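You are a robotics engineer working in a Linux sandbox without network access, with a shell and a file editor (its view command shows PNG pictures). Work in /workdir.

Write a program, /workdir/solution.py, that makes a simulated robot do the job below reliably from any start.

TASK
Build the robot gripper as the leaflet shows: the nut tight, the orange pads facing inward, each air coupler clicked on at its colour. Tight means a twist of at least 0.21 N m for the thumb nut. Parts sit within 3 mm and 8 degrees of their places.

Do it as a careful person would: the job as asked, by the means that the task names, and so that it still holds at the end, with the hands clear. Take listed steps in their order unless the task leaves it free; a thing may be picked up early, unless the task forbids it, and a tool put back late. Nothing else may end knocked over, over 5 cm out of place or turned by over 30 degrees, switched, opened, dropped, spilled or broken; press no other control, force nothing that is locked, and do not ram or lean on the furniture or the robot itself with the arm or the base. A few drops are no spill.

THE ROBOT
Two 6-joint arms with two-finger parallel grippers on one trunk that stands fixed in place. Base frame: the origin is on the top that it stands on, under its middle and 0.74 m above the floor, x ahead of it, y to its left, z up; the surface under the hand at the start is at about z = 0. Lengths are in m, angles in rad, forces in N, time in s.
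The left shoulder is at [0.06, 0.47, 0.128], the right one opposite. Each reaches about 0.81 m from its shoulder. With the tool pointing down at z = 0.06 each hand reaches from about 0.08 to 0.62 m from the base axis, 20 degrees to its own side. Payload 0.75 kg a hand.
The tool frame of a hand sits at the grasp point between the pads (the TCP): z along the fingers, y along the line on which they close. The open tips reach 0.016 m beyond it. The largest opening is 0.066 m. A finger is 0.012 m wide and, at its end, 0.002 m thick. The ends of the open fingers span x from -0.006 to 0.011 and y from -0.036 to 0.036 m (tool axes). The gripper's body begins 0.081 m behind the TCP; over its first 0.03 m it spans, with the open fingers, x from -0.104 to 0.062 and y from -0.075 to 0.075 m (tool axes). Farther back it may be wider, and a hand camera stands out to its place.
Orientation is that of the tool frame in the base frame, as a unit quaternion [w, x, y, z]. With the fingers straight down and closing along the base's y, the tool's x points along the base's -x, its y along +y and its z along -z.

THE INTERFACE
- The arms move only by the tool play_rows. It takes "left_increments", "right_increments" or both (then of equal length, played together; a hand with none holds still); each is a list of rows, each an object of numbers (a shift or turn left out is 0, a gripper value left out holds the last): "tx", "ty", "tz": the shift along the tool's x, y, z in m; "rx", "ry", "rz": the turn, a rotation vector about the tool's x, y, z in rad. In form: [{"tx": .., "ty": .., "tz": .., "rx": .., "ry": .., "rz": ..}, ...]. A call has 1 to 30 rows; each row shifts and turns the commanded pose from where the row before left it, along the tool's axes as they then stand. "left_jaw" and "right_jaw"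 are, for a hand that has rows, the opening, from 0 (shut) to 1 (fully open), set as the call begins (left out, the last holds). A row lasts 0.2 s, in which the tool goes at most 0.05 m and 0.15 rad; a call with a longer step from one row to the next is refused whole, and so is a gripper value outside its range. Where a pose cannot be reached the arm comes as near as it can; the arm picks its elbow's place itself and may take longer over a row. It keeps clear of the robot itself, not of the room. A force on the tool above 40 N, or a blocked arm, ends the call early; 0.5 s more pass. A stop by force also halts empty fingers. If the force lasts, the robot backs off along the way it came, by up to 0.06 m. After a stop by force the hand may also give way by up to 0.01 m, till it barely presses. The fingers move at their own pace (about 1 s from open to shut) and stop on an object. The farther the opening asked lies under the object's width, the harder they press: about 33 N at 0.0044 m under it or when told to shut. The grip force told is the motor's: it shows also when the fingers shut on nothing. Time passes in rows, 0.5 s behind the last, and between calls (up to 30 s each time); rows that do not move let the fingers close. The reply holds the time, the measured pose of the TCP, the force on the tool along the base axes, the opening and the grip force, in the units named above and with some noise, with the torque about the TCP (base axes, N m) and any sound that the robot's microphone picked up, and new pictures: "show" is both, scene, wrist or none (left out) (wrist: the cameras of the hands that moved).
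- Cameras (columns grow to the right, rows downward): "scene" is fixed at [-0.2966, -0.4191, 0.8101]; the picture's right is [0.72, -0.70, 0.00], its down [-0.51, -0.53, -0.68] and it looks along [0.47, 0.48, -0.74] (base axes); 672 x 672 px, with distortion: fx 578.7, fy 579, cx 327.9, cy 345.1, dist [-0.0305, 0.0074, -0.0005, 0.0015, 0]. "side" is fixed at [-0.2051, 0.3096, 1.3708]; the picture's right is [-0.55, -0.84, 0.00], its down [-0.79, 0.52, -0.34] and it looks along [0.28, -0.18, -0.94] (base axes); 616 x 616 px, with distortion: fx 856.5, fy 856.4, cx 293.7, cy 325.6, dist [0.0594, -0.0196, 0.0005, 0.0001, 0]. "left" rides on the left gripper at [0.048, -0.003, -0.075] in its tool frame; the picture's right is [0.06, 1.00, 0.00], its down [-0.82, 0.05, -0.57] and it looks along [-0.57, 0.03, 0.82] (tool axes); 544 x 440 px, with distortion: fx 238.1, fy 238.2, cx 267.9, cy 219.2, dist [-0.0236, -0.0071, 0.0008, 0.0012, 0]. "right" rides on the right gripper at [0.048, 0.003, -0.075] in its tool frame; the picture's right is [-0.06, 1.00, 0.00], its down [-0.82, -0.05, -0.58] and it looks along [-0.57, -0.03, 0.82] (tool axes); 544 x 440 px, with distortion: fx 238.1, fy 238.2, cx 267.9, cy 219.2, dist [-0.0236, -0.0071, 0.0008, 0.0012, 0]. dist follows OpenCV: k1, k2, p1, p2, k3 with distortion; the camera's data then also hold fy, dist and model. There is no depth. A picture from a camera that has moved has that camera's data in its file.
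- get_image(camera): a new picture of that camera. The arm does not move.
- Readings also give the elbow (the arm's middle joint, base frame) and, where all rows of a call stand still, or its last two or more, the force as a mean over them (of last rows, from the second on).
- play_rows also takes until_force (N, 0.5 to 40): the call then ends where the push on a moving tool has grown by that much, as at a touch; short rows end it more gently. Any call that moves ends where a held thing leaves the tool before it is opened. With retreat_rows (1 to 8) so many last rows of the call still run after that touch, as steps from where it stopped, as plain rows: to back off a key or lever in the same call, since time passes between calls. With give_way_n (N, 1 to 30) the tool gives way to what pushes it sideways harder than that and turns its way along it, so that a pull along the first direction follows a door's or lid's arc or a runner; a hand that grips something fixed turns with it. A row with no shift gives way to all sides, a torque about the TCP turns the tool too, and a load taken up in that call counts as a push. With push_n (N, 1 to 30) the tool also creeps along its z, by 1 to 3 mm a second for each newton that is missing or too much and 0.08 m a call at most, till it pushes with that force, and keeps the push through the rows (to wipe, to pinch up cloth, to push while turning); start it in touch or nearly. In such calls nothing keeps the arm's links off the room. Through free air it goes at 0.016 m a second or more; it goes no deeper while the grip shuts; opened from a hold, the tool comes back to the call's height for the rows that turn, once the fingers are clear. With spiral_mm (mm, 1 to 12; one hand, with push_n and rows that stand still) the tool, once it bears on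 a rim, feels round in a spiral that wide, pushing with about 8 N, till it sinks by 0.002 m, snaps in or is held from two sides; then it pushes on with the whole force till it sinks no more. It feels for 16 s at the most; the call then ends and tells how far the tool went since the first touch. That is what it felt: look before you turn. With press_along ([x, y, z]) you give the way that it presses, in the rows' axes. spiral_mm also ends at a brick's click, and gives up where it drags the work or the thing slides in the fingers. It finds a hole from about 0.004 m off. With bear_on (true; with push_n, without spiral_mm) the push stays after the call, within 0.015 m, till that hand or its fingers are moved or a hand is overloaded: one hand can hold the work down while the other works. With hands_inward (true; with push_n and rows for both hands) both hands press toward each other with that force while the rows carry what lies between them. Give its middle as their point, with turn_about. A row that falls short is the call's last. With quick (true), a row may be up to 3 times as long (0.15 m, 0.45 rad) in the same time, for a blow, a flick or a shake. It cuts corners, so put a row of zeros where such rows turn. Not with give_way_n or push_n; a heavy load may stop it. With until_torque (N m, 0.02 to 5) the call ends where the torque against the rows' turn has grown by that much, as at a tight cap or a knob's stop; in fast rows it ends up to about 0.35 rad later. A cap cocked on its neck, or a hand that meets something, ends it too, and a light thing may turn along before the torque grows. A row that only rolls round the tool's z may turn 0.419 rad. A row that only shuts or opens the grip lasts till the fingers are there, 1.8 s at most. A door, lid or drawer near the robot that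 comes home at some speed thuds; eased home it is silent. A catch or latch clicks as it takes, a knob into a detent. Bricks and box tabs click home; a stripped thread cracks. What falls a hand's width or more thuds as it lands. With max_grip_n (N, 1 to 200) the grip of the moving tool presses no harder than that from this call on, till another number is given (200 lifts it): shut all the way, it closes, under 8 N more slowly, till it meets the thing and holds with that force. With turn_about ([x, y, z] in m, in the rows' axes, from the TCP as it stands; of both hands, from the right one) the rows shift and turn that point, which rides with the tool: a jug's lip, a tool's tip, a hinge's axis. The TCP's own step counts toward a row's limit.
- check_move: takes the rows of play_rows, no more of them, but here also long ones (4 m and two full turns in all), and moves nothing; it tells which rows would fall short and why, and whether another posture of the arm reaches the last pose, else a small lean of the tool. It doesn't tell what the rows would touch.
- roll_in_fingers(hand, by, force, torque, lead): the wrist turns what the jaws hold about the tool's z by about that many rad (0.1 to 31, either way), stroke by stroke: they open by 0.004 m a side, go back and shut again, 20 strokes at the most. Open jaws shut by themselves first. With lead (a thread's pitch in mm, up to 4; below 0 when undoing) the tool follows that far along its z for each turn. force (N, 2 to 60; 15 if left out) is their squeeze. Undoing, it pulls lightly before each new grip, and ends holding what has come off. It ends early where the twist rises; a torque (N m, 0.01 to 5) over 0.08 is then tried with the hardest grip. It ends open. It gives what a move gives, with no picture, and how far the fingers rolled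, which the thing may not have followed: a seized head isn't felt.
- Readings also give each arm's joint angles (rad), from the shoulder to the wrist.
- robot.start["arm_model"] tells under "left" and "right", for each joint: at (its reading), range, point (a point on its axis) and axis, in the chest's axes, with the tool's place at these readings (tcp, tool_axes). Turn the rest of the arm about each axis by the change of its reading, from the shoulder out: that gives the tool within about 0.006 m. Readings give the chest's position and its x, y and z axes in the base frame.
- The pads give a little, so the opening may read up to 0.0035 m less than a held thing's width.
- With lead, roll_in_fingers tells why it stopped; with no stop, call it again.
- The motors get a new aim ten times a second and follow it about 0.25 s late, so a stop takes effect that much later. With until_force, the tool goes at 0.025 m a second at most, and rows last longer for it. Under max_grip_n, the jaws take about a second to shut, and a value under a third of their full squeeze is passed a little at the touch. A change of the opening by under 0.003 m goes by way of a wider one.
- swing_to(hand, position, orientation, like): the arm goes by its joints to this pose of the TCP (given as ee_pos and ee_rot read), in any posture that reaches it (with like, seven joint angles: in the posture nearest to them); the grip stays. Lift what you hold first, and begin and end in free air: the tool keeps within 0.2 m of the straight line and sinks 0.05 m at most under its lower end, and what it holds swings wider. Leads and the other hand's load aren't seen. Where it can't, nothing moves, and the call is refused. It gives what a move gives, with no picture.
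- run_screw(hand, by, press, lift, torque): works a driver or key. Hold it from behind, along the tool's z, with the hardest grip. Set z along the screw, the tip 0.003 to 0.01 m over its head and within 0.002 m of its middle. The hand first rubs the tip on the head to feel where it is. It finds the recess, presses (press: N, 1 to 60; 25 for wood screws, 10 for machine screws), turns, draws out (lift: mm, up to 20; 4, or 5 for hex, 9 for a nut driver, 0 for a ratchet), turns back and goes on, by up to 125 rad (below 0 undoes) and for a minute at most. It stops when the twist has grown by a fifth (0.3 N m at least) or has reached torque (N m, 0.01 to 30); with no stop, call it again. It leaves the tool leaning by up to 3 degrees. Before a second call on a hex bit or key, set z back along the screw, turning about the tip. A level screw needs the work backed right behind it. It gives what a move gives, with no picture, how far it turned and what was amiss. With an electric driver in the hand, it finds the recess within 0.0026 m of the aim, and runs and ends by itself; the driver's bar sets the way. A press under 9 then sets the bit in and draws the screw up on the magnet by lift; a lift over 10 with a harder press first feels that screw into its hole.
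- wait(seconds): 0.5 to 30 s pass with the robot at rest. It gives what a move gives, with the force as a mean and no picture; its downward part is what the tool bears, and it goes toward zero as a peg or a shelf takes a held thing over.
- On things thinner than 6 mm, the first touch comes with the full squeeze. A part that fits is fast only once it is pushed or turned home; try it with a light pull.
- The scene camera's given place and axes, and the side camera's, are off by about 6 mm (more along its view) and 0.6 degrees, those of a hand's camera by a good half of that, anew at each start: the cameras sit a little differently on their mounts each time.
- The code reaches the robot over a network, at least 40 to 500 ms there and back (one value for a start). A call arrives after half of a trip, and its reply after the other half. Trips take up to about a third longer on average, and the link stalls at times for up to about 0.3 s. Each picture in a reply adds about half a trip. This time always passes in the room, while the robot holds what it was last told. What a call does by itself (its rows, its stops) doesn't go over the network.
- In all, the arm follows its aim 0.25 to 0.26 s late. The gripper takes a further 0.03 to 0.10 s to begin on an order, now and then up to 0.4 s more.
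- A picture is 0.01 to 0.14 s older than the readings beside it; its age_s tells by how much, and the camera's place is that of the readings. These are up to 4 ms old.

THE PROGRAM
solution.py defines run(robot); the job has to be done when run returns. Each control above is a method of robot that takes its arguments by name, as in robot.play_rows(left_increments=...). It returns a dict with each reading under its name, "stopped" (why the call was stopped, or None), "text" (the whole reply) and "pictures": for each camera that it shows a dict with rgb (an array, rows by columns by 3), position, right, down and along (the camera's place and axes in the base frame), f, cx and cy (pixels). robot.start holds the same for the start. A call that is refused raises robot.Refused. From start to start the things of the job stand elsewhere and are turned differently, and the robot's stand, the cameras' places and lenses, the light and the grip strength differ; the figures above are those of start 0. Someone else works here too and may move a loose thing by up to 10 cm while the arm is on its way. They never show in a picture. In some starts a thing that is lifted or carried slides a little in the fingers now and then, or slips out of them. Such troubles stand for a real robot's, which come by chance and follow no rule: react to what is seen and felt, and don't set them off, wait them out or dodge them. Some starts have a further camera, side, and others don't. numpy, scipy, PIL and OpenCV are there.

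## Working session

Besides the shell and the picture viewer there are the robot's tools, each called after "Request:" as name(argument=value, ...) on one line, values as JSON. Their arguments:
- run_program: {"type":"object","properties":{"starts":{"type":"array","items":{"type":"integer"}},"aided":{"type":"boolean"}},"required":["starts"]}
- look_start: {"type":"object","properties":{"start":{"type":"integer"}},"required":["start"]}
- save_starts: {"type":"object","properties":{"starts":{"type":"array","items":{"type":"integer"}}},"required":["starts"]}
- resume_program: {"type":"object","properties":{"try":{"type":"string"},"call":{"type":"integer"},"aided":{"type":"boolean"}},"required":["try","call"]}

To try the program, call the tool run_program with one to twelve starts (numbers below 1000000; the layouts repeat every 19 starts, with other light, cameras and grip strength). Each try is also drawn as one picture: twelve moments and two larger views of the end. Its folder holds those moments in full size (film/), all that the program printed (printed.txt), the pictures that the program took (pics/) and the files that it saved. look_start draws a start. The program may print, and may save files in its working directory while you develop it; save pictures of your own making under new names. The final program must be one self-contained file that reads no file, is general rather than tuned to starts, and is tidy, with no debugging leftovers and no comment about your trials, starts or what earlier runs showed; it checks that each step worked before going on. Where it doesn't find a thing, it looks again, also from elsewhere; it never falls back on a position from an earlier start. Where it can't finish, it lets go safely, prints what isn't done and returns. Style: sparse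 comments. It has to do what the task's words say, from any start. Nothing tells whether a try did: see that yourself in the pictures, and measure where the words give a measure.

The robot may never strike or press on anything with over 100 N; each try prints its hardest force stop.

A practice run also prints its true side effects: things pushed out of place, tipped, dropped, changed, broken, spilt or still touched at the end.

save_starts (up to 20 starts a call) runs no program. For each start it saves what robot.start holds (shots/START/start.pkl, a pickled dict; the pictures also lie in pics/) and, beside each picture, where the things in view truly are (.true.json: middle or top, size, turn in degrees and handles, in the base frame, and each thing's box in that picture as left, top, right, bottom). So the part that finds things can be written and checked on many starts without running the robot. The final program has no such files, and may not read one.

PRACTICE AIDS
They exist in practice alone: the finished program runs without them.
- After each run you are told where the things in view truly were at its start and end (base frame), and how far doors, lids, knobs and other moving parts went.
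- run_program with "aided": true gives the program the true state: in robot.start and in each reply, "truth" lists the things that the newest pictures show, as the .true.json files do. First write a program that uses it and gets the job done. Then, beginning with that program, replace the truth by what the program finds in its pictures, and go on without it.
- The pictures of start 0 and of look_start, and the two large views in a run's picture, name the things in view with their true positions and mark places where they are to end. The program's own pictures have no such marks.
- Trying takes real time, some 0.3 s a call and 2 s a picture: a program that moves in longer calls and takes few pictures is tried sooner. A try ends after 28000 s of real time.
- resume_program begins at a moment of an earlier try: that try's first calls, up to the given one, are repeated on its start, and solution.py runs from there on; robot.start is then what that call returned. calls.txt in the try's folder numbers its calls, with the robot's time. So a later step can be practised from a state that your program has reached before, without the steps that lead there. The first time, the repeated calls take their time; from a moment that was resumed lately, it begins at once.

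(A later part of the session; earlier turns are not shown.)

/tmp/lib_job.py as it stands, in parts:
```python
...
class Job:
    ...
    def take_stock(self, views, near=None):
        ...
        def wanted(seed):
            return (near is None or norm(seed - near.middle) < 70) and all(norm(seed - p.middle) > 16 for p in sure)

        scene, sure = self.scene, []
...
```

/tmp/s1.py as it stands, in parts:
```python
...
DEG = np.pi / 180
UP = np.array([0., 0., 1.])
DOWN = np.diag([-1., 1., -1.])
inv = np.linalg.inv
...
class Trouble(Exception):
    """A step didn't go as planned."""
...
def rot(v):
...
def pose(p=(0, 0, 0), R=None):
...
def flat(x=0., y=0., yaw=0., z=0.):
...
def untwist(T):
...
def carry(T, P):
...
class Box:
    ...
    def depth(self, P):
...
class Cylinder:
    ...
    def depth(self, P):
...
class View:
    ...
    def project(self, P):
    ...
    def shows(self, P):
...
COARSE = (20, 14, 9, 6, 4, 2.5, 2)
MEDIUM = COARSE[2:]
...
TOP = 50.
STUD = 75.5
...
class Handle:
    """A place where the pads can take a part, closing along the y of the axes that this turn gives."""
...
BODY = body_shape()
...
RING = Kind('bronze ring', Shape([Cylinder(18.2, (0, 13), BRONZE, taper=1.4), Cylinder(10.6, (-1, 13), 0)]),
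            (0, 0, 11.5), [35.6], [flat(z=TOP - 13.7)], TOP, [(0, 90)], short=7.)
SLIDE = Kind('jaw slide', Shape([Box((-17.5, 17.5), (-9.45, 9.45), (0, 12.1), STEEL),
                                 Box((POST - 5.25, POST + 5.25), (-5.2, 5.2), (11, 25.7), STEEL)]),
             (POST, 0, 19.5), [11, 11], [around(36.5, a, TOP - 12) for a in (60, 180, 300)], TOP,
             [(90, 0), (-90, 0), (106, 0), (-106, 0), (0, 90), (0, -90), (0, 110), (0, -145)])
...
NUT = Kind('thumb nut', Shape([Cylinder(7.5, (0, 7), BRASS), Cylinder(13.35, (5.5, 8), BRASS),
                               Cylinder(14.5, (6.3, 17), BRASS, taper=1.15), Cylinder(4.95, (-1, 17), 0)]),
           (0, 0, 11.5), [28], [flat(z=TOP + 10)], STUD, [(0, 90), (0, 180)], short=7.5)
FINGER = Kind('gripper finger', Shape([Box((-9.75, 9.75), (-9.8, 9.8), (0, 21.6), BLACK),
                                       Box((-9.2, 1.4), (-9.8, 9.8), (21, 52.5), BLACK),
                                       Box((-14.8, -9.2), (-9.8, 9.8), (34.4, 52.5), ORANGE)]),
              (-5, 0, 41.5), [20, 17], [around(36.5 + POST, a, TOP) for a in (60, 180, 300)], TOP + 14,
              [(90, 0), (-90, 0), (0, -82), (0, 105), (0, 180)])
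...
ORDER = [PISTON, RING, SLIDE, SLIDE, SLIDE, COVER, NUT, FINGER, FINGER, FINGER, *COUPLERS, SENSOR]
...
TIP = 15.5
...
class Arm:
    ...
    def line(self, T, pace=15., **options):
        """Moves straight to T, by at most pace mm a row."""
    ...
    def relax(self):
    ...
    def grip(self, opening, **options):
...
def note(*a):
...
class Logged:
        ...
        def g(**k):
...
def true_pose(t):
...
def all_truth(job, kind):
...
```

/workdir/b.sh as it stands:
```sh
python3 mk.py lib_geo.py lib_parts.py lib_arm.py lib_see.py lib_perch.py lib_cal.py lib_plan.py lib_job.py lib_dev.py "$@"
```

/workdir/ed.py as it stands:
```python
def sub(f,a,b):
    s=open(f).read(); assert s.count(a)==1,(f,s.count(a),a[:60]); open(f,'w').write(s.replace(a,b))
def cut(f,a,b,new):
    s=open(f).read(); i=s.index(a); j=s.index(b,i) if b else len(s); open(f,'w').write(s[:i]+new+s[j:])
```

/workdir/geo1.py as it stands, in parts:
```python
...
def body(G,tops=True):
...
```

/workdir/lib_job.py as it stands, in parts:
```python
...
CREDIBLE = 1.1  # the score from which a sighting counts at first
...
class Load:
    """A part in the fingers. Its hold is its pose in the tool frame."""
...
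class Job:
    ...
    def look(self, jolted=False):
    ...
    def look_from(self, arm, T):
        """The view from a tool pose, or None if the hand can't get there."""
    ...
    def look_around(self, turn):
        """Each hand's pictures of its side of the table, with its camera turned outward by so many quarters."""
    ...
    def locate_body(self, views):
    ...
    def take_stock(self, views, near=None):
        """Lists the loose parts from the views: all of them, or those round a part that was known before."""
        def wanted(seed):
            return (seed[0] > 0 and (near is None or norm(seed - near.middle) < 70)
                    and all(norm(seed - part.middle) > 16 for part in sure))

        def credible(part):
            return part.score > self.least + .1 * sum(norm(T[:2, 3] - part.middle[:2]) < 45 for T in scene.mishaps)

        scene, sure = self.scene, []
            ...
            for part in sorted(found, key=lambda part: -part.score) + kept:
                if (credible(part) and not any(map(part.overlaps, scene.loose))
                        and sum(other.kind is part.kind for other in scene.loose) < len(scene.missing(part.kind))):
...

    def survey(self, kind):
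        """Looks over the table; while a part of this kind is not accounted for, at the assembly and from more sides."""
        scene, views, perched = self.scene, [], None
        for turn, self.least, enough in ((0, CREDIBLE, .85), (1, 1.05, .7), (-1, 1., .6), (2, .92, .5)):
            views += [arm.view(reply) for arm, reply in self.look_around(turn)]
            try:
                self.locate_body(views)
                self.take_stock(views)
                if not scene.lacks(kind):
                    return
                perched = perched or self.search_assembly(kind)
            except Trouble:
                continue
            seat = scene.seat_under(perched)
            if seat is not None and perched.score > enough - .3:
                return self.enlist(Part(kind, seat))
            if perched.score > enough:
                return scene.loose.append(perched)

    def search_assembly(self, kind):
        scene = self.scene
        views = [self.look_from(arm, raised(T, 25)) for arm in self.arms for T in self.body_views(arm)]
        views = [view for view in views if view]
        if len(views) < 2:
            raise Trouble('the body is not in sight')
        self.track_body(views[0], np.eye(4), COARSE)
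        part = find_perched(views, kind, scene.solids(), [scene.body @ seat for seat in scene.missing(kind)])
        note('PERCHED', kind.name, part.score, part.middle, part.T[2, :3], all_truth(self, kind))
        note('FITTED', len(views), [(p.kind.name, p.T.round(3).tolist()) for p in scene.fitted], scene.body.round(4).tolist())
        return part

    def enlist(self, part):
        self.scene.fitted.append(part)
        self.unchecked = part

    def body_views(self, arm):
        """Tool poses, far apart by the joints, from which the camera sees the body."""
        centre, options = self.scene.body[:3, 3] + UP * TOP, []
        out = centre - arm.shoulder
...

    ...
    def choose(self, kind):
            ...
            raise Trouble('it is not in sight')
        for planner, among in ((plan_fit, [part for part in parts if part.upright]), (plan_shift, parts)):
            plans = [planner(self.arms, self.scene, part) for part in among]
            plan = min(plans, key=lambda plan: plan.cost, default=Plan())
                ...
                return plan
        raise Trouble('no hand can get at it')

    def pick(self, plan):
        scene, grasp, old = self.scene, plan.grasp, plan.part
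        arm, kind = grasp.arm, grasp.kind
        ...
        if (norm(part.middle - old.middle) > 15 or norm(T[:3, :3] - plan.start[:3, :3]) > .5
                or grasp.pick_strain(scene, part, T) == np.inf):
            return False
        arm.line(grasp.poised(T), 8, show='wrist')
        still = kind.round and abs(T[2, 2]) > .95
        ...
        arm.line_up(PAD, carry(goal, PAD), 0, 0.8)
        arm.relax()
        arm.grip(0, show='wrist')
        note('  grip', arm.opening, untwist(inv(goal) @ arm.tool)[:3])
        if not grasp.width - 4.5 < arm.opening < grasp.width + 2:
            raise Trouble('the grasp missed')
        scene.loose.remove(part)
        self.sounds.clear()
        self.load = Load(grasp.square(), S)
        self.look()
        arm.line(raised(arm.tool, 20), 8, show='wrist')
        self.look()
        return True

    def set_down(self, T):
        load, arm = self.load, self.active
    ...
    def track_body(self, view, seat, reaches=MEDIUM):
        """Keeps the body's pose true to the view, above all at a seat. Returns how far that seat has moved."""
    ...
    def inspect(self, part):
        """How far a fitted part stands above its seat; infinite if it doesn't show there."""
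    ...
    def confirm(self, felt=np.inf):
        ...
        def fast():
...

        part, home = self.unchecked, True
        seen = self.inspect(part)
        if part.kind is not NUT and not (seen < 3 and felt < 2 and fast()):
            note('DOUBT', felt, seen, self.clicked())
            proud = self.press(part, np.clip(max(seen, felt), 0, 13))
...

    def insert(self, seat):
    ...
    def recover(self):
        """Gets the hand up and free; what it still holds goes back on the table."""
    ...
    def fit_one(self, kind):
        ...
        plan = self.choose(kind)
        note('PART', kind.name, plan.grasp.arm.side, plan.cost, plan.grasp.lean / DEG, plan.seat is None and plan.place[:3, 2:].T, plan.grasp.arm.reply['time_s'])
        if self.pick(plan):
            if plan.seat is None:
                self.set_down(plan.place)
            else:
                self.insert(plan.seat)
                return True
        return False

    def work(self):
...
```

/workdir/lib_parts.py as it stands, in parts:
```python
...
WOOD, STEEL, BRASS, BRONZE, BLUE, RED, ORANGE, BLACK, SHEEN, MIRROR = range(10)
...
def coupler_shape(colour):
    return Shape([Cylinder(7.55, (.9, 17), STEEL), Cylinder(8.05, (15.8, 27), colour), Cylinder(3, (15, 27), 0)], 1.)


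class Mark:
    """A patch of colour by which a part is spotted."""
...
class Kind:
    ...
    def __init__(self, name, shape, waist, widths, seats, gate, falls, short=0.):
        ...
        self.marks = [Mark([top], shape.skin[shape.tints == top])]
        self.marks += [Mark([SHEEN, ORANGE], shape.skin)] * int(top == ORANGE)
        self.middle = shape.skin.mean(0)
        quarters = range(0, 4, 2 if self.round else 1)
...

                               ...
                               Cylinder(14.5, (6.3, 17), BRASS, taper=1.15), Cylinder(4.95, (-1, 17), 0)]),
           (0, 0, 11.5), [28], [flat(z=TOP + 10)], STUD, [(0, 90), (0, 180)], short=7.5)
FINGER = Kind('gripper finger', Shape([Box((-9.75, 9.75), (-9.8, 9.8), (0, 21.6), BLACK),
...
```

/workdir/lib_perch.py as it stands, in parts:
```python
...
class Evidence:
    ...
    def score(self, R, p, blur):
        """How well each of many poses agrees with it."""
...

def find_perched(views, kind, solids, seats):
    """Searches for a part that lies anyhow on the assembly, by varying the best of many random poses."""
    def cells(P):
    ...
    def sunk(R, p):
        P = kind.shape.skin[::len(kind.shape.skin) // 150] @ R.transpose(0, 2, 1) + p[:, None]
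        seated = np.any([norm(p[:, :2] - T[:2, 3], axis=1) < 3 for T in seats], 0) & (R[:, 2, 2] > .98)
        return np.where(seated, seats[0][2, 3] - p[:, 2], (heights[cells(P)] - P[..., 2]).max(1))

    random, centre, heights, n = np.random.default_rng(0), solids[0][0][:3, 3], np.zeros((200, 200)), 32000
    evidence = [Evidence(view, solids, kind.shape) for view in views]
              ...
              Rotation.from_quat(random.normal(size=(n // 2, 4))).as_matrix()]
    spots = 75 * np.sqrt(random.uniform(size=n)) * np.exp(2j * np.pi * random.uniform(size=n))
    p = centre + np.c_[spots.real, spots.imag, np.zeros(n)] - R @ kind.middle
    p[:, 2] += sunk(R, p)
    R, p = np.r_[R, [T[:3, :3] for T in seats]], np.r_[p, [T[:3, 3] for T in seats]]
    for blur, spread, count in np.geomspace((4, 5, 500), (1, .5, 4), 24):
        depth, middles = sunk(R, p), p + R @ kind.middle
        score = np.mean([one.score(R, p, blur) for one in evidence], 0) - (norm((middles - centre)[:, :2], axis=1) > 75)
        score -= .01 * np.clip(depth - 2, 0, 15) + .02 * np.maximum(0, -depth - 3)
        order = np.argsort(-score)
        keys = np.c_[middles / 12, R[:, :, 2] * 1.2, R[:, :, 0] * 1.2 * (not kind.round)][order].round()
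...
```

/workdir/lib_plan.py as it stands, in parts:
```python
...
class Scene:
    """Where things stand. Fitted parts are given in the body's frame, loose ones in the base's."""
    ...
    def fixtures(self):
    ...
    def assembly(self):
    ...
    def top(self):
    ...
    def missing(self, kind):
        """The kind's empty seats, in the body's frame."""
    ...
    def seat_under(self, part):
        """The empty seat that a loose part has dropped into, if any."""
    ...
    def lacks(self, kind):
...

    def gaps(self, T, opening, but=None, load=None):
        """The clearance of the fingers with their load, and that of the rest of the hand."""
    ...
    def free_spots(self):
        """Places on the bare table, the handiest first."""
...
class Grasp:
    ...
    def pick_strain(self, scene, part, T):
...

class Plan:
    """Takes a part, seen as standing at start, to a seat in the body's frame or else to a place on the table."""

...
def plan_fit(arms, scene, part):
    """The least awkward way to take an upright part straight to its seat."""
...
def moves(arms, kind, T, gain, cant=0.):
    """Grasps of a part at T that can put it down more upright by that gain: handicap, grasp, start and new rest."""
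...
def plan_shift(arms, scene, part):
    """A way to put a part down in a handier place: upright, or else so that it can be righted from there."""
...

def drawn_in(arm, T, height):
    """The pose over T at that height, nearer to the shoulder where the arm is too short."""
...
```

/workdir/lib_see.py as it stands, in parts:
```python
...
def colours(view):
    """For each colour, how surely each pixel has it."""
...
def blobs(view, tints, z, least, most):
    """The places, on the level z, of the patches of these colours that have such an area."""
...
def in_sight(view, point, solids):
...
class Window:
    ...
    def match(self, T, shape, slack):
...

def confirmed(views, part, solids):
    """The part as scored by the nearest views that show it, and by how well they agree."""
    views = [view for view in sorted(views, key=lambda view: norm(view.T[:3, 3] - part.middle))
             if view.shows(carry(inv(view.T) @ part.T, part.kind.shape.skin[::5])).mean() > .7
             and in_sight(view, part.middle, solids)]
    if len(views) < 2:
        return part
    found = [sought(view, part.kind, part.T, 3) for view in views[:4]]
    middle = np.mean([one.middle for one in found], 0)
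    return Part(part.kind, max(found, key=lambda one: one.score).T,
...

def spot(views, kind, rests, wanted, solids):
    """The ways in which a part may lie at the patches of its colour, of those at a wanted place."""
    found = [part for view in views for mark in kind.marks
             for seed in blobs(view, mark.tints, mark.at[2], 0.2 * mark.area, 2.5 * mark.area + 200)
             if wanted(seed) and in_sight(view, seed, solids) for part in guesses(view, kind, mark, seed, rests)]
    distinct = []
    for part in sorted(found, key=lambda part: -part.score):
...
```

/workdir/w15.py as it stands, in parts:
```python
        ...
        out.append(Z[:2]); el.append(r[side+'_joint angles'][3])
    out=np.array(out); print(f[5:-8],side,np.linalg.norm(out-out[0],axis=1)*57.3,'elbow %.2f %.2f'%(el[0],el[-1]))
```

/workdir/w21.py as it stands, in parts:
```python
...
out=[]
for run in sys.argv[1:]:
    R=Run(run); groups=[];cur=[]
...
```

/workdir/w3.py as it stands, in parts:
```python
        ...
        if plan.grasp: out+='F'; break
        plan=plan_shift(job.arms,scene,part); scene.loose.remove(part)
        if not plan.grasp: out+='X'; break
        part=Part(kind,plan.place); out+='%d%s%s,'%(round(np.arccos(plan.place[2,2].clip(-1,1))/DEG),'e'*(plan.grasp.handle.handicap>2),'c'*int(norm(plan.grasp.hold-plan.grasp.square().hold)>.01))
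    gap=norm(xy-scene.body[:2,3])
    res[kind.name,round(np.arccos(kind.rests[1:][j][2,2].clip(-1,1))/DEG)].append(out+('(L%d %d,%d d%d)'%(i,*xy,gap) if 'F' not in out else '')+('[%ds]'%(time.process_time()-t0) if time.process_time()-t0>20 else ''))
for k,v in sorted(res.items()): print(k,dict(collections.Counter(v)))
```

```bash
cd /workdir; python3 sv.py 020_start4 -n 1012 1013 1017 1018 1020 1227 1228 1231 1232 1235 1236 >/dev/null; awk '$1>=903 && $1<=972 || $1>=1236 && $1<=1290' runs/020_start4/notes.txt | grep 'STOCK\|PERCH\|PART' | cut -c1-170; python3 - <<'E'
from rp import *
R=Run('020_start4')
for i in list(range(1018,1023))+list(range(1232,1238)):
    n,k,r=R.L[i]; print(i,n,r.get('right_ee_pos'),r.get('right_width'),r.get('heard'),(r.get('stopped') or r.get('refused') or '')[:60])
E
```

```text
903 STOCK 16 3 sensor(339,-113)1.96 blue(267,-193)1.78 red(174,-230)1.68
936 STOCK 31 3 sensor(339,-116)1.87 blue(269,-198)1.72 red(174,-230)1.67 finger(184,-15)1.08
936 PART gripper finger left 2.04 0.00 False 1723.00
940 STOCK 1 4 finger(182,-15)1.52
960 PART red air coupler right 1.35 0.00 False 1705.80
964 STOCK 1 3 red(173,-228)1.89
1275 STOCK 16 1 sensor(339,-113)2.01 blue(201,-65,t90)1.40
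1275 PART blue air coupler right 3.20 -54.01 [[  0.   0.   1.] |  [280. 125.   0.]] 2322.70
1279 STOCK 1 2 blue(203,-67,t90)1.80
1018 play_rows [0.2225, -0.0058, 0.046] 0.0144 None 
1019 swing_to [0.2108, -0.0971, 0.1738] 0.0144 None 
1020 swing_to [0.2161, -0.0973, 0.0625] 0.0107 None 
1021 play_rows [0.2159, -0.0971, 0.062] 0.0 None stopped in row 1 (right hand): the held thing left the tool;
1022 play_rows [0.2159, -0.097, 0.062] 0.0 None 
1232 play_rows [0.2536, -0.2306, 0.0371] 0.0152 None 
1233 swing_to [0.2544, -0.2289, 0.1202] 0.0152 None 
1234 swing_to None None None it found no way there; nothing moved
1235 swing_to [0.2863, -0.1826, 0.0915] 0.0152 None 
1236 swing_to [0.2169, -0.0966, 0.0603] 0.0 None 
1237 play_rows [0.2168, -0.0966, 0.0602] 0.0 None stopped in row 1 (right hand): the held thing left the tool;
```

View /workdir/v/a.png

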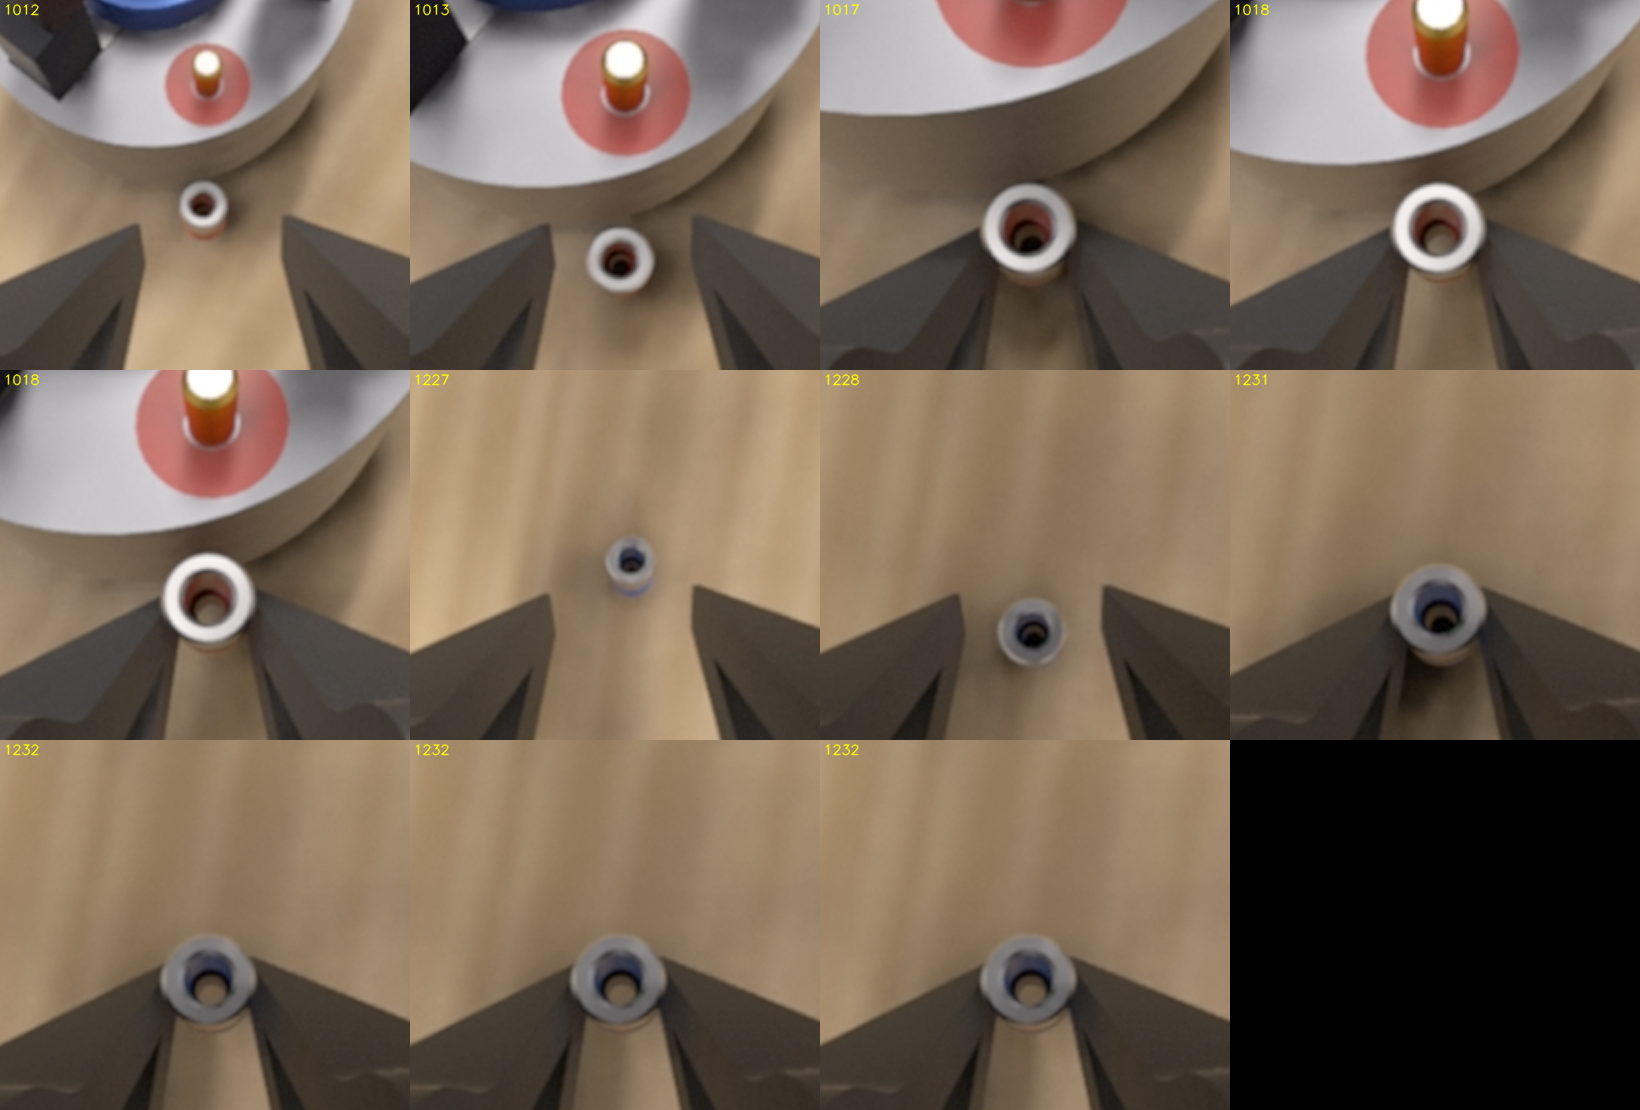

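```bash
cd /workdir; python3 - <<'E'
from ed import *
sub('lib_parts.py',"STUD, [(0, 90), (0, 180)], short=7.5)","STUD, [(0, 38), (0, 90), (0, 180)], short=7.5)")
sub('lib_parts.py',"""    return Shape([Cylinder(7.55, (.9, 17), STEEL), Cylinder(8.05, (15.8, 27), colour), Cylinder(3, (15, 27), 0)], 1.)
""","""    return Shape([Cylinder(7.55, (.9, 17), STEEL), Cylinder(8.05, (15.8, 27), colour), Cylinder(3, (15, 27), 0),
                  Cylinder(4.5, (0, .9), 0)], 1.)
""")
sub('lib_parts.py',"""        self.marks += [Mark([SHEEN, ORANGE], shape.skin)] * int(top == ORANGE)
""","""        if top == ORANGE:
            self.marks += [Mark([SHEEN, ORANGE], shape.skin)]
        elif top != STEEL and STEEL in shape.tints:
            self.marks += [Mark([STEEL], shape.skin[shape.tints == STEEL])]
""")
sub('lib_perch.py','''def find_perched(views, kind, solids, seats):
    """Searches for a part that lies anyhow on the assembly, by varying the best of many random poses."""''','''def find_perched(views, kind, solids, seats, centre, radius):
    """Searches for a part that lies anyhow on or against others, by varying the best of many random poses."""''')
sub('lib_perch.py',"random, centre, heights, n = np.random.default_rng(0), solids[0][0][:3, 3], np.zeros((200, 200)), 32000","random, heights, n = np.random.default_rng(0), np.zeros((200, 200)), 32000")
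sub('lib_perch.py',"spots = 75 * np","spots = radius * np")
sub('lib_perch.py',"""        score = np.mean([one.score(R, p, blur) for one in evidence], 0) - (norm((middles - centre)[:, :2], axis=1) > 75)
        score -= .01 *""","""        score = np.mean([one.score(R, p, blur) for one in evidence], 0)
        score -= norm((middles - centre)[:, :2], axis=1) > radius
        score -= .01 *""")
E
sh b.sh; sed -i 's/^for run in sys.argv\[1:\]:/for run in sys.argv[1:]:/; s/t\[.tilt.\]>40 and/t["tilt"]>15 and/' w21.py; cp toppled.pkl toppled0.pkl; python3 w21.py 020_start1 020_start2 020_start4 020_start6 020_start7 020_start9 019_start44 | tr '\n' ';'; echo
(SOL=old/v6/dev.py python3 w22.py nut coupler sensor > o1.txt &  python3 w22.py nut coupler sensor > o2.txt; wait); cat o1.txt o2.txt
```

```text
020_start1 599 16 thumb nut 38;020_start1 758 16 thumb nut 90;020_start2 356 16 round cover 180;020_start2 430 16 thumb nut 90;020_start2 885 16 jaw sensor 90;020_start4 312 16 round cover 21;020_start4 386 16 thumb nut 38;020_start4 976 16 red air coupler 180;020_start4 1028 16 red air coupler 89;020_start4 1123 16 blue air coupler 180;020_start4 1243 16 blue air coupler 89;020_start6 689 16 gripper finger 82;020_start7 114 16 bronze ring 43;020_start9 477 16 thumb nut 180;020_start9 730 16 gripper finger 82;019_start44 5 16 piston 123;
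nut38:0.00/1.23 nut90:1.50/1.00 nut90:1.45/0.93 sens90:1.66/0.57 nut38:0.00/1.07 coup180:1.08/0.00 coup89:1.49/0.98 coup180:0.00/0.00 coup89:1.39/0.88 nut180:1.63/1.54 
nut38:1.51/1.23 nut90:1.50/1.33 nut90:1.45/1.11 sens90:1.66/0.57 nut38:1.31/1.07 coup180:1.25/0.00 coup89:1.49/1.01 coup180:1.05/0.00 coup89:1.47/0.94 nut180:1.63/1.54 
```

```bash
cd /workdir; cat > w24.py <<'E'
from rp import *
import time
def tilt(T): return np.arccos(T[2,2].clip(-1,1))/DEG
def centre(k,T):
    P=k.shape.corners[:,0]; return carry(T,(P.min(0)+P.max(0))/2)
last=None
for n,(run,idx,t,things) in enumerate(pickle.load(open('toppled.pkl','rb'))):
    if n%2!=int(sys.argv[1]): continue
    k=KINDS[t['name']]
    if run!=last: R=Run(run); last=run
    views=[R.view(i) for i in idx]; c=np.array(t['centre'])*1e3
    solids=[(true_pose(x),BODY) for x in things if 'body' in x['name']][:1]+[(true_pose(x),KINDS[x['name']].shape) for x in things if x['name'] in KINDS and x['tilt']<3 and x['centre'][2]<.03]
    V=[v for v in sorted(views,key=lambda v:norm(v.T[:3,3]-c)) if v.shows(carry(inv(v.T),c[None]))[0] and in_sight(v,c,solids[:1])][:4]
    t0=time.process_time(); out=[]
    for kk in (k,)+tuple(q for q in (SLIDE,NUT,RING) if q is not k)[:2]:
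        p=find_perched(V,kk,solids,[flat(z=-999)],c*[1,1,0]+[5,5,0],25)
        out.append('%s t%d d%d %.2f'%(kk.name[-5:],tilt(p.T),norm(centre(kk,p.T)-c),p.score))
    print(run[4:],k.name,t['tilt'],len(V),'|',*out,'%ds'%(time.process_time()-t0),flush=True)
E
(python3 w24.py 0 > o1.txt &  python3 w24.py 1 > o2.txt; wait); cat o1.txt o2.txt
```

```text
start1 thumb nut 38 4 | b nut t36 d1 1.25 slide t103 d9 -0.26  ring t13 d6 -0.03 57s
start2 round cover 180 4 | cover t7 d1 2.39 slide t70 d20 -0.17 b nut t113 d21 -0.22 51s
start2 jaw sensor 90 4 | ensor t90 d1 0.76 slide t19 d5 0.37 b nut t81 d11 0.54 54s
start4 thumb nut 38 3 | b nut t39 d5 0.80 slide t95 d58 0.39  ring t80 d19 -0.00 45s
start4 red air coupler 89 4 | upler t78 d4 1.08 slide t72 d10 0.08 b nut t86 d27 -0.27 55s
start4 blue air coupler 89 4 | upler t83 d4 1.01 slide t86 d9 0.20 b nut t122 d9 -0.19 58s
start7 bronze ring 43 4 |  ring t42 d2 1.08 slide t108 d11 -0.25 b nut t84 d21 -0.01 56s
start9 gripper finger 82 4 | inger t81 d2 1.36 slide t79 d17 0.04 b nut t96 d14 -0.34 60s
start1 thumb nut 90 4 | b nut t165 d3 0.99 slide t162 d30 1.51  ring t61 d17 0.19 56s
start2 thumb nut 90 4 | b nut t153 d2 0.82 slide t156 d29 1.38  ring t65 d20 0.03 51s
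start4 round cover 21 4 | cover t23 d3 2.21 slide t68 d27 -0.13 b nut t106 d34 -0.15 54s
start4 red air coupler 180 2 | upler t168 d6 0.83 slide t66 d56 0.42 b nut t87 d23 -0.08 35s
start4 blue air coupler 180 4 | upler t177 d7 0.58 slide t55 d11 0.10 b nut t69 d19 -0.39 54s
start6 gripper finger 82 4 | inger t81 d2 1.63 slide t81 d17 -0.08 b nut t97 d15 -0.27 52s
start9 thumb nut 180 4 | b nut t175 d1 1.59 slide t77 d13 -0.19  ring t8 d3 -0.24 57s
start44 piston 123 4 | iston t123 d3 0.85 slide t75 d8 0.39 b nut t84 d24 -0.26 58s
```

```bash
cd /workdir; for d in runs/01[3456]_* runs/020_*; do awk '/ PART /{p=$4} / DONE /&&p=="nut"{printf "%s ",$3; exit}' $d/notes.txt; done | tr ' ' '\n' | sort -n | tr '\n' ' '; cat > w25.py <<'E'
from rp import *
R=Run('020_start4'); k=FINGER
idx=[int(n.split()[0]) for n in R.notes if ' SURVEY ' in n and 651<int(n.split()[0])<750]
T={}
for i in idx:
    for t in R.L[i][2]['truth']:
        if 'centre' in t: T[t['name'],tuple(np.round(t['centre'],2))]=t
t=near_truth({'truth':list(T.values())},np.array([178,-15,26]),k.name); P=true_pose(t)@flat(2.5); B=[true_pose(x) for x in T.values() if 'body' in x['name']][0]
sc=Scene(R.arms); c=carry(P,k.middle); ims=[]
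for i in idx:
    v=R.view(i)
    sh=v.shows(carry(inv(v.T)@P,k.shape.skin[::5])).mean()
    if sh<.5: continue
    p=sought(v,k,P,5)
    print(i,int(norm(v.T[:3,3]-c)),'%.2f'%sh,in_sight(v,c,[(B,BODY)]),in_sight(v,c,sc.fixtures()),'%.2f %.2f'%(p.score,Window(v,c,70).match(P,k.shape,5)[0]),(p.middle-c).round())
    u,w=v.project(carry(inv(v.T),c)).astype(int); ims.append(cv2.copyMakeBorder(R.reply(i)['pictures'][R.side(i)]['rgb'][...,::-1].copy(),50,50,50,50,0)[w:w+100,u:u+100])
from mont import mont
mont(ims,'v/a.png',7,2)
E
python3 w25.py
```

```text
0.12 0.46 0.47 0.50 0.50 0.54 0.55 0.55 0.55 0.56 0.56 0.59 0.59 0.60 0.62 0.62 0.62 0.63 0.63 0.64 0.64 0.64 0.65 0.65 0.66 0.67 0.68 0.68 0.70 0.70 0.70 0.70 0.71 0.71 0.71 0.74 0.75 0.76 0.77 0.78 0.82 655 426 1.00 True True 1.17 0.52 [ 7.  1. -0.]
657 340 0.91 True True 0.90 0.46 [ 5.  2. -0.]
659 320 1.00 True True 1.17 0.49 [ 6. -0. -0.]
673 447 0.91 False True 0.58 0.15 [ 5. -3. -0.]
675 349 0.90 True True 0.81 0.24 [ 3. -1. -0.]
677 331 1.00 True True 1.03 0.39 [ 4. -0.  0.]
748 476 1.00 False True 0.55 0.07 [ 5.  8. -0.]
```

View /workdir/v/a.png

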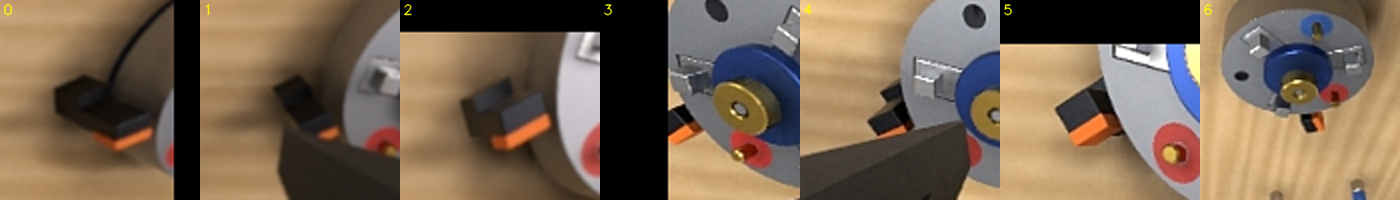

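```bash
cd /workdir; python3 - <<'E'
from ed import *
# seeing
sub('lib_see.py','''def spot(views, kind, rests, wanted, solids):
    """The ways in which a part may lie at the patches of its colour, of those at a wanted place."""
    found = [part for view in views for mark in kind.marks
             for seed in blobs(view, mark.tints, mark.at[2], 0.2 * mark.area, 2.5 * mark.area + 200)
             if wanted(seed) and in_sight(view, seed, solids) for part in guesses(view, kind, mark, seed, rests)]
''','''def patches(views, kind, wanted, solids):
    """The patches of a part's colours that show at a wanted place: view, mark and place."""
    return [(view, mark, seed) for view in views for mark in kind.marks
            for seed in blobs(view, mark.tints, mark.at[2], 0.2 * mark.area, 2.5 * mark.area + 200)
            if seed[0] > 0 and wanted(seed) and in_sight(view, seed, solids)]


def spot(views, kind, rests, wanted, solids):
    """The ways in which a part may lie at the patches of its colours."""
    found = [part for view, mark, seed in patches(views, kind, wanted, solids)
             for part in guesses(view, kind, mark, seed, rests)]
''')
sub('lib_see.py','''def confirmed(views, part, solids):
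    """The part as scored by the nearest views that show it, and by how well they agree."""
    views = [view for view in sorted(views, key=lambda view: norm(view.T[:3, 3] - part.middle))
             if view.shows(carry(inv(view.T) @ part.T, part.kind.shape.skin[::5])).mean() > .7
             and in_sight(view, part.middle, solids)]
    if len(views) < 2:
        return part
    found = [sought(view, part.kind, part.T, 3) for view in views[:4]]
''','''def best_views(views, part, solids):
    return [view for view in sorted(views, key=lambda view: norm(view.T[:3, 3] - part.middle))
            if view.shows(carry(inv(view.T) @ part.T, part.kind.shape.skin[::5])).mean() > .7
            and in_sight(view, part.middle, solids)][:4]


def confirmed(views, part, solids):
    """The part as scored by the nearest views that show it, and by how well they agree."""
    found = [sought(view, part.kind, part.T, 3) for view in best_views(views, part, solids)]
    if len(found) < 2:
        return part
''')
sub('lib_perch.py',"""        return np.where(seated, seats[0][2, 3] - p[:, 2], (heights""","""        return np.where(seated, kind.seats[0][2, 3] - p[:, 2], (heights""")
sub('lib_perch.py',"""    R, p = np.r_[R, [T[:3, :3] for T in seats]], np.r_[p, [T[:3, 3] for T in seats]]
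""","""    R, p = np.r_[R, seats[:, :3, :3]], np.r_[p, seats[:, :3, 3]]
""")
sub('lib_perch.py',"""    random, heights, n = np.random.default_rng(0), np.zeros((200, 200)), 32000
""","""    random, heights, n, seats = np.random.default_rng(0), np.zeros((200, 200)), 32000, np.reshape(seats, (-1, 4, 4))
""")
sub('lib_perch.py',"""        seated = np.any([norm(p[:, :2] - T[:2, 3], axis=1) < 3 for T in seats], 0) & (R[:, 2, 2] > .98)
""","""        seated = (norm(p[:, None, :2] - seats[:, :2, 3], axis=2) < 3).any(1) & (R[:, 2, 2] > .98)
""")
open('lib_perch.py','a').write('''

def find_strays(views, kind, scene):
    """How a part may lie where most views show patches of its colours that no known part accounts for."""
    def wanted(seed):
        return all(norm((seed - part.middle)[:2]) > 16 for part in scene.loose)

    blockers, found = scene.assembly() + scene.fixtures(), []
    seeds = np.array([seed[:2] for _, _, seed in patches(views, kind, wanted, blockers)]).reshape(-1, 2)
    for _ in range(2):
        apart = norm(seeds[:, None] - seeds, axis=2)
        crowd = seeds[max(apart < 15, key=sum, default=[])]
        if len(crowd) < 2:
            break
        T = flat(*crowd.mean(0))
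        near = best_views(views, Part(kind, T), blockers)
        found += [find_perched(near, kind, scene.solids(), [], T[:3, 3], 25)] if len(near) > 1 else []
        seeds = seeds[norm(seeds - T[:2, 3], axis=1) > 30]
    return [part for part in found if not any(map(part.overlaps, scene.loose))]
''')
# planning
sub('lib_plan.py','''    def gaps(self, T, opening''','''    def doubt(self, part):
        """What is held against a sighting where things have gone wrong before."""
        return .1 * sum(norm(T[:2, 3] - part.middle[:2]) < 45 for T in self.mishaps)

    def gaps(self, T, opening''')
sub('lib_plan.py','''class Plan:
''','''class Nudge(Grasp):
    """Shut fingers that come down at a place beside a part, to push it along by the shove."""

    def __init__(self, arm, part, place, R, shove):
        self.arm, self.kind, self.shove, self.lean, self.width, self.opening = arm, part.kind, shove, 0., 0., 0.
        self.handle = Handle(carry(inv(part.T), place), (0, 0, 0), 0, 0)
        self.hold = pose((3, 0, TIP)) @ inv(pose(place, R)) @ part.T

    def square(self):
        return self


class Plan:
''')
sub('lib_plan.py','''def drawn_in(''','''def plan_nudge(arms, scene, part):
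    """A way to push a part that can't be grasped toward the open table."""
    P, spots, best = carry(part.T, part.kind.shape.skin[::7]), scene.free_spots()[:20], Plan()
    low = P[:, 2].min()
    level = np.r_[part.middle[:2], low + np.clip(part.middle[2] - low - 2, 4.5, 9)]
    for heading in np.arange(16) * np.pi / 8:
        facing = rot(UP * heading)
        way = facing[:, 0]
        swept = np.concatenate([P + UP * 2 + way * s for s in range(5, 60, 10)])
        if any(solid.depth(carry(inv(T), swept)).max() > 2 for T, solid in scene.solids(part) + scene.fixtures()):
            continue
        astray = min([300] + [norm((level + way * 55)[:2] - p) for p in spots]) / 25
        place = level - way * (((level - P) @ way).max() + 10)
        for arm, roll, (side, back) in product(arms, range(0, 360, 45), ((0, 0), (0, 20), (20, 0), (-20, 0), (0, 40))):
            R = facing @ rot([side * DEG, -back * DEG, 0]) @ rot(UP * roll * DEG) @ DOWN
            nudge, cost = Nudge(arm, part, place, R, way * 60), astray + (abs(side) + back) / 20 + 1 - R[:, 0] @ way
            for along in (0, .3, .6, 1):
                if cost < best.cost:
                    cost += nudge.pick_strain(scene, part, pose(nudge.shove * along) @ part.T) / 2
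            best = Plan(cost, nudge, part, part.T) if cost < best.cost else best
    return best


def drawn_in(''')
# job
sub('lib_job.py','''            return (seed[0] > 0 and (near is None or norm(seed - near.middle) < 70)
                    and all(norm(seed - part.middle) > 16 for part in sure))

        def credible(part):
            return part.score > self.least + .1 * sum(norm(T[:2, 3] - part.middle[:2]) < 45 for T in scene.mishaps)
''','''            return (near is None or norm(seed - near.middle) < 70) and all(norm(seed - p.middle) > 16 for p in sure)
''')
sub('lib_job.py',"if (credible(part) and not any","if (part.score - scene.doubt(part) > self.least and not any")
cut('lib_job.py','    def survey(self, kind):','    def enlist(','''    def survey(self, kind):
        """Looks over the table; while a part of this kind is not accounted for, at the assembly and from more sides."""
        scene, views, perched = self.scene, [], []
        for turn, self.least, enough in ((0, CREDIBLE, .85), (1, 1.05, .7), (-1, 1., .6), (2, .92, .5)):
            views += [arm.view(reply) for arm, reply in self.look_around(turn)]
            try:
                self.locate_body(views)
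                self.take_stock(views)
                if not scene.lacks(kind):
                    return
                perched = perched or self.search_assembly(kind)
            except Trouble:
                continue
            found = perched + find_strays(views, kind, scene)
            note('STRAYS', [(p.middle.round().tolist(), round(float(p.T[2, 2]), 2), round(float(p.score), 2)) for p in found], all_truth(self, kind))
            for part in sorted(found, key=lambda part: scene.doubt(part) - part.score):
                seat = scene.seat_under(part)
                if seat is not None and part.score - scene.doubt(part) > enough - .3:
                    return self.enlist(Part(kind, seat))
                if part.score - scene.doubt(part) > enough:
                    return scene.loose.append(part)

    def search_assembly(self, kind):
        scene = self.scene
        views = [self.look_from(arm, raised(T, 25)) for arm in self.arms for T in self.body_views(arm)]
        views = [view for view in views if view]
        if len(views) < 2:
            return []
        self.track_body(views[0], np.eye(4), COARSE)
        seats = [scene.body @ seat for seat in scene.missing(kind)]
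        note('FITTED', len(views), [(p.kind.name, p.T.round(3).tolist()) for p in scene.fitted], scene.body.round(4).tolist())
        return [find_perched(views, kind, scene.solids(), seats, scene.body[:3, 3], 75)]

''')
sub('lib_job.py',"centre, options = self.scene.body[:3, 3] + UP * TOP, []","centre, options = self.scene.body[:3, 3] + UP * (TOP + self.scene.top() - STUD), []")
sub('lib_job.py',"""        for planner, among in ((plan_fit, [part for part in parts if part.upright]), (plan_shift, parts)):
""","""        upright = [part for part in parts if part.upright]
        for planner, among in ((plan_fit, upright), (plan_shift, parts), (plan_nudge, parts)):
""")
sub('lib_job.py',"""        raise Trouble('no hand can get at it')
""","""        self.scene.mishaps += [pose(part.middle) for part in parts]
        raise Trouble('no hand can get at it')
""")
sub('lib_job.py',"""    def pick(self, plan):
        scene, grasp, old""","""    def approach(self, plan):
        \"\"\"Brings the fingers down at a part. Returns it as last seen, or None if it calls for a new plan.\"\"\"
        scene, grasp, old""")
sub('lib_job.py',"""                or grasp.pick_strain(scene, part, T) == np.inf):
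            return False
""","""                or grasp.pick_strain(scene, part, T) == np.inf):
            return None
""")
sub('lib_job.py',"""        arm.relax()
        arm.grip(0, show='wrist')
        note('  grip', arm.opening, untwist(inv(goal) @ arm.tool)[:3])
""","""        scene.loose.remove(part)
        return S

    def pick(self, grasp, T):
        arm = self.active
        arm.relax()
        arm.grip(0, show='wrist')
        note('  grip', arm.opening, untwist(grasp.hold @ inv(T) @ arm.tool)[:3])
""")
sub('lib_job.py',"""        scene.loose.remove(part)
        self.sounds.clear()
        self.load = Load(grasp.square(), S)
""","""        self.sounds.clear()
        self.load = Load(grasp.square(), T)
""")
sub('lib_job.py',"""        self.look()
        return True

    def set_down""","""        self.look()

    def set_down""")
sub('lib_job.py',"""        if self.pick(plan):
            if plan.seat is None:
                self.set_down(plan.place)
            else:
                self.insert(plan.seat)
                return True
        return False
""","""        T = self.approach(plan)
        if T is None:
            return False
        if isinstance(plan.grasp, Nudge):
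            self.active.line(pose(plan.grasp.shove) @ self.active.tool, 4, touching=True)
            note('NUDGED', plan.grasp.shove, self.active.reply['stopped'])
            self.recover()
            self.survey(kind)
            return False
        self.pick(plan.grasp, T)
        if plan.seat is None:
            self.set_down(plan.place)
            return False
        self.insert(plan.seat)
        return True
""")
sub('lib_job.py',"plan.seat is None and plan.place[:3, 2:].T","plan.place is not None and plan.place[:3, 2:].T")
sub('lib_job.py',"""        part, home = self.unchecked, True
        seen = self.inspect(part)
        if part.kind is not NUT and not (seen < 3 and felt < 2 and fast()):
""","""        part = self.unchecked
        seen = self.inspect(part)
        home = seen < np.inf
        if part.kind is not NUT and not (seen < 3 and felt < 2 and fast()):
""")
E
sh b.sh; sed -n '/def approach/,/def set_down/p' lib_job.py; cat fin.py
```

```text
    def approach(self, plan):
        """Brings the fingers down at a part. Returns it as last seen, or None if it calls for a new plan."""
        scene, grasp, old = self.scene, plan.grasp, plan.part
        arm, kind = grasp.arm, grasp.kind
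        arm.grip(grasp.opening)
        self.travel(arm, grasp.hover(plan.start))
        if not old.perched:
            self.take_stock([arm.look()], old)
        near = [part for part in scene.loose if part.kind is kind and norm(part.middle - old.middle) < 70]
        if not near:
            raise Trouble('it is no longer there')
        part = min(near, key=lambda part: norm(part.middle - old.middle))
        T = min(spins(kind, part.T), key=lambda T: norm(T[:3, :3] - plan.start[:3, :3]))
        if (norm(part.middle - old.middle) > 15 or norm(T[:3, :3] - plan.start[:3, :3]) > .5
                or grasp.pick_strain(scene, part, T) == np.inf):
            return None
        arm.line(grasp.poised(T), 8, show='wrist')
        still = kind.round and abs(T[2, 2]) > .95
        sigmas = (2, 2, 1, .04, .04, .04) if part.perched else (4, 4, .7, .003, .003, .003 if still else .1)
        S, share = refit(arm.look(), T, kind.shape, carry(T, kind.waist), sigmas, MEDIUM, scene.solids(part))
        note('  seen', part.score, part.middle - old.middle, share, untwist(inv(T) @ S))
        if share < 0.35:
            raise Trouble('it is no longer there')
        goal = S @ inv(grasp.hold)
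        arm.line(goal, 8)
        arm.line_up(PAD, carry(goal, PAD), 0, 0.8)
        scene.loose.remove(part)
        return S

    def pick(self, grasp, T):
        arm = self.active
        arm.relax()
        arm.grip(0, show='wrist')
        note('  grip', arm.opening, untwist(grasp.hold @ inv(T) @ arm.tool)[:3])
        if not grasp.width - 4.5 < arm.opening < grasp.width + 2:
            raise Trouble('the grasp missed')
        self.sounds.clear()
        self.load = Load(grasp.square(), T)
        self.look()
        arm.line(raised(arm.tool, 20), 8, show='wrist')
        self.look()

    def set_down(self, T):
"""final build"""
import re
HEAD='''"""Builds the pneumatic gripper. The hands' cameras find the parts by colour and by fitting their edges."""
from contextlib import suppress
from itertools import product

import cv2
import numpy as np
from scipy.spatial.transform import Rotation

'''
out=[]
for f in 'lib_geo lib_parts lib_arm lib_see lib_perch lib_cal lib_plan lib_job tail'.split():
    s=open(f+'.py').read()
    s=re.sub(r'(?m)^(from \S+ import .*|import .*)\n','',s)
    s=re.sub(r'(?m)^ *(note|show)\(.*\n','',s)
    out.append(s.strip('\n')+'\n')
s=HEAD+'\n\n'.join(out)
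s=re.sub(r'except Trouble as trouble:\n(?! *print)','except Trouble:\n',s)
s=re.sub(r'part = (find_perched.*)\n +return part\n',r'return \1\n',s)
open('solution.py','w').write(s); compile(s,'solution.py','exec')
```

```bash
cd /workdir; python3 - <<'E'
from ed import *
sub('lib_job.py',"""        if not old.perched:
            self.take_stock([arm.look()], old)
""","""        if old.perched:
            T, share = refit(arm.look(), old.T, kind.shape, old.middle, (3, 3, 1, .06, .06, .06), MEDIUM,
                             scene.solids(old))
            note('  hover fit', share, untwist(inv(old.T) @ T))
            scene.loose[scene.loose.index(old)] = Part(kind, T if share > .45 else old.T, old.score, perched=True)
        else:
            self.take_stock([arm.look()], old)
""")
sub('w3.py',"""        plan=plan_shift(job.arms,scene,part); scene.loose.remove(part)
""","""        plan=plan_shift(job.arms,scene,part)
        if not plan.grasp:
            t1=time.process_time(); plan=plan_nudge(job.arms,scene,part); out+='N(%.0f %ds)'%(plan.cost,time.process_time()-t1)
            if plan.grasp:
                scene.loose.remove(part); part=Part(kind,pose(plan.grasp.shove*.85)@part.T); continue
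        scene.loose.remove(part)
""")
sub('w3.py',"for k,v in sorted(res.items()): print(k,dict(collections.Counter(v)))","for k,v in sorted(res.items()):\n    v=[x for x in v if 'N' in x or 'F' not in x]\n    if v: print(k,v)\nprint(sum(map(len,res.values())))")
E
sh b.sh; (python3 w3.py 1 70 > o1.txt & python3 w3.py 2 70 > o2.txt; wait); cat o1.txt o2.txt | cut -c1-260
```

```text
('blue air coupler', 90) ['N(inf 3s)X(L12 436,-67 d81)']
('jaw sensor', 90) ['N(inf 5s)X(L0 79,53 d87)']
('jaw slide', 90) ['N(8 6s)N(5 4s)90ec,0,F']
65
66
```

```bash
cd /workdir; cat > w26.py <<'E'
"""collect cases with no grasp: parts on the table near things, and on the assembly"""
import sys; a=sys.argv[1:]; sys.argv=sys.argv[:1]
from t2 import *
def build(i,k):
    job,scene=load(i); job.scene=scene; kind=ORDER[k]
    for other in ORDER[:k]:
        p=[p for p in scene.loose if p.kind is other][0]; scene.loose.remove(p); scene.fitted.append(Part(other,scene.missing(other)[0]))
    scene.loose.remove([p for p in scene.loose if p.kind is kind][0]); return job,scene,kind
if __name__=='__main__':
  rng=np.random.default_rng(int(a[0])); out=[]; t0=time.time(); tried=[0,0]
  while time.time()-t0<float(a[1]):
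    i=rng.integers(19); k=rng.integers(13); job,scene,kind=build(i,k); on=int(rng.uniform()<.35)
    for _ in range(300):
        xy=scene.body[:2,3]+rot(UP*rng.uniform()*6.3)[:2,0]*(rng.uniform(20,58) if on else rng.uniform(68,125))
        T=flat(*xy,rng.uniform(0,7),TOP*on)@kind.rests[rng.integers(len(kind.rests))]; P=carry(T,kind.shape.skin[::9])
        if all(s.depth(carry(inv(S),P)).max()<0 for S,s in scene.solids()+scene.fixtures()): break
    else: continue
    part=Part(kind,T,perched=bool(on)); scene.loose.append(part); tried[on]+=1
    if part.upright and plan_fit(job.arms,scene,part).grasp: continue
    if any(g.pick_strain(scene,part,s)<np.inf for c in (0,13,-13,25,-25) for _,g,s,_ in moves(job.arms,kind,T,-1.1 if c==0 else -.15,c*DEG)): continue
    out.append((i,k,T,on))
  print(tried,[sum(o[3]==j for o in out) for j in (0,1)]); pickle.dump(out,open('x%s.pkl'%a[0],'wb'))
E
(python3 w26.py 1 200 & python3 w26.py 2 200; wait); cat > w27.py <<'E'
from w26 import *
for i,k,T,on in pickle.load(open('x%s.pkl'%a[0],'rb')):
    job,scene,kind=build(i,k); part=Part(kind,T); out=''
    for m in range(4):
        scene.loose.append(part)
        if m and any(g.pick_strain(scene,part,s)<np.inf for c in (0,13,-13,25,-25) for _,g,s,_ in moves(job.arms,kind,part.T,-.15,c*DEG)): out+='G'; break
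        plan=plan_nudge(job.arms,scene,part); scene.loose.remove(part)
        if not plan.grasp: out+='X'; break
        out+='N%d,'%plan.cost; part=Part(kind,pose(plan.grasp.shove*(1-8/norm(plan.grasp.shove)))@part.T)
        if on and norm((part.middle-scene.body[:3,3])[:2])>64: out+='off'; break
    print('L%d %s t%d %s(%d,%d) %s;'%(i,kind.name.split()[-1],np.arccos(T[2,2].clip(-1,1))/DEG,'ON' if on else '',*T[:2,3],out),end=' ',flush=True)
E
(python3 w27.py 1 > o1.txt & python3 w27.py 2 > o2.txt; wait); cat o1.txt o2.txt
```

```text
[261, 125] [6, 0]
[251, 124] [9, 0]
L8 coupler t90 (51,-65) X; L11 finger t90 (122,30) X; L11 slide t90 (73,-8) X; L14 slide t90 (345,1) N4,G; L11 slide t90 (93,48) N13,X; L13 nut t38 (99,-21) X; L4 coupler t90 (105,35) X; L14 slide t90 (306,-155) N7,G; L11 finger t90 (118,-71) N12,X; L3 finger t90 (215,-145) N6,G; L0 slide t106 (221,-54) N4,G; L9 nut t38 (356,20) N6,G; L3 piston t90 (82,-37) X; L1 slide t90 (355,-102) N8,G; L7 ring t90 (337,-56) N10,G; 
```

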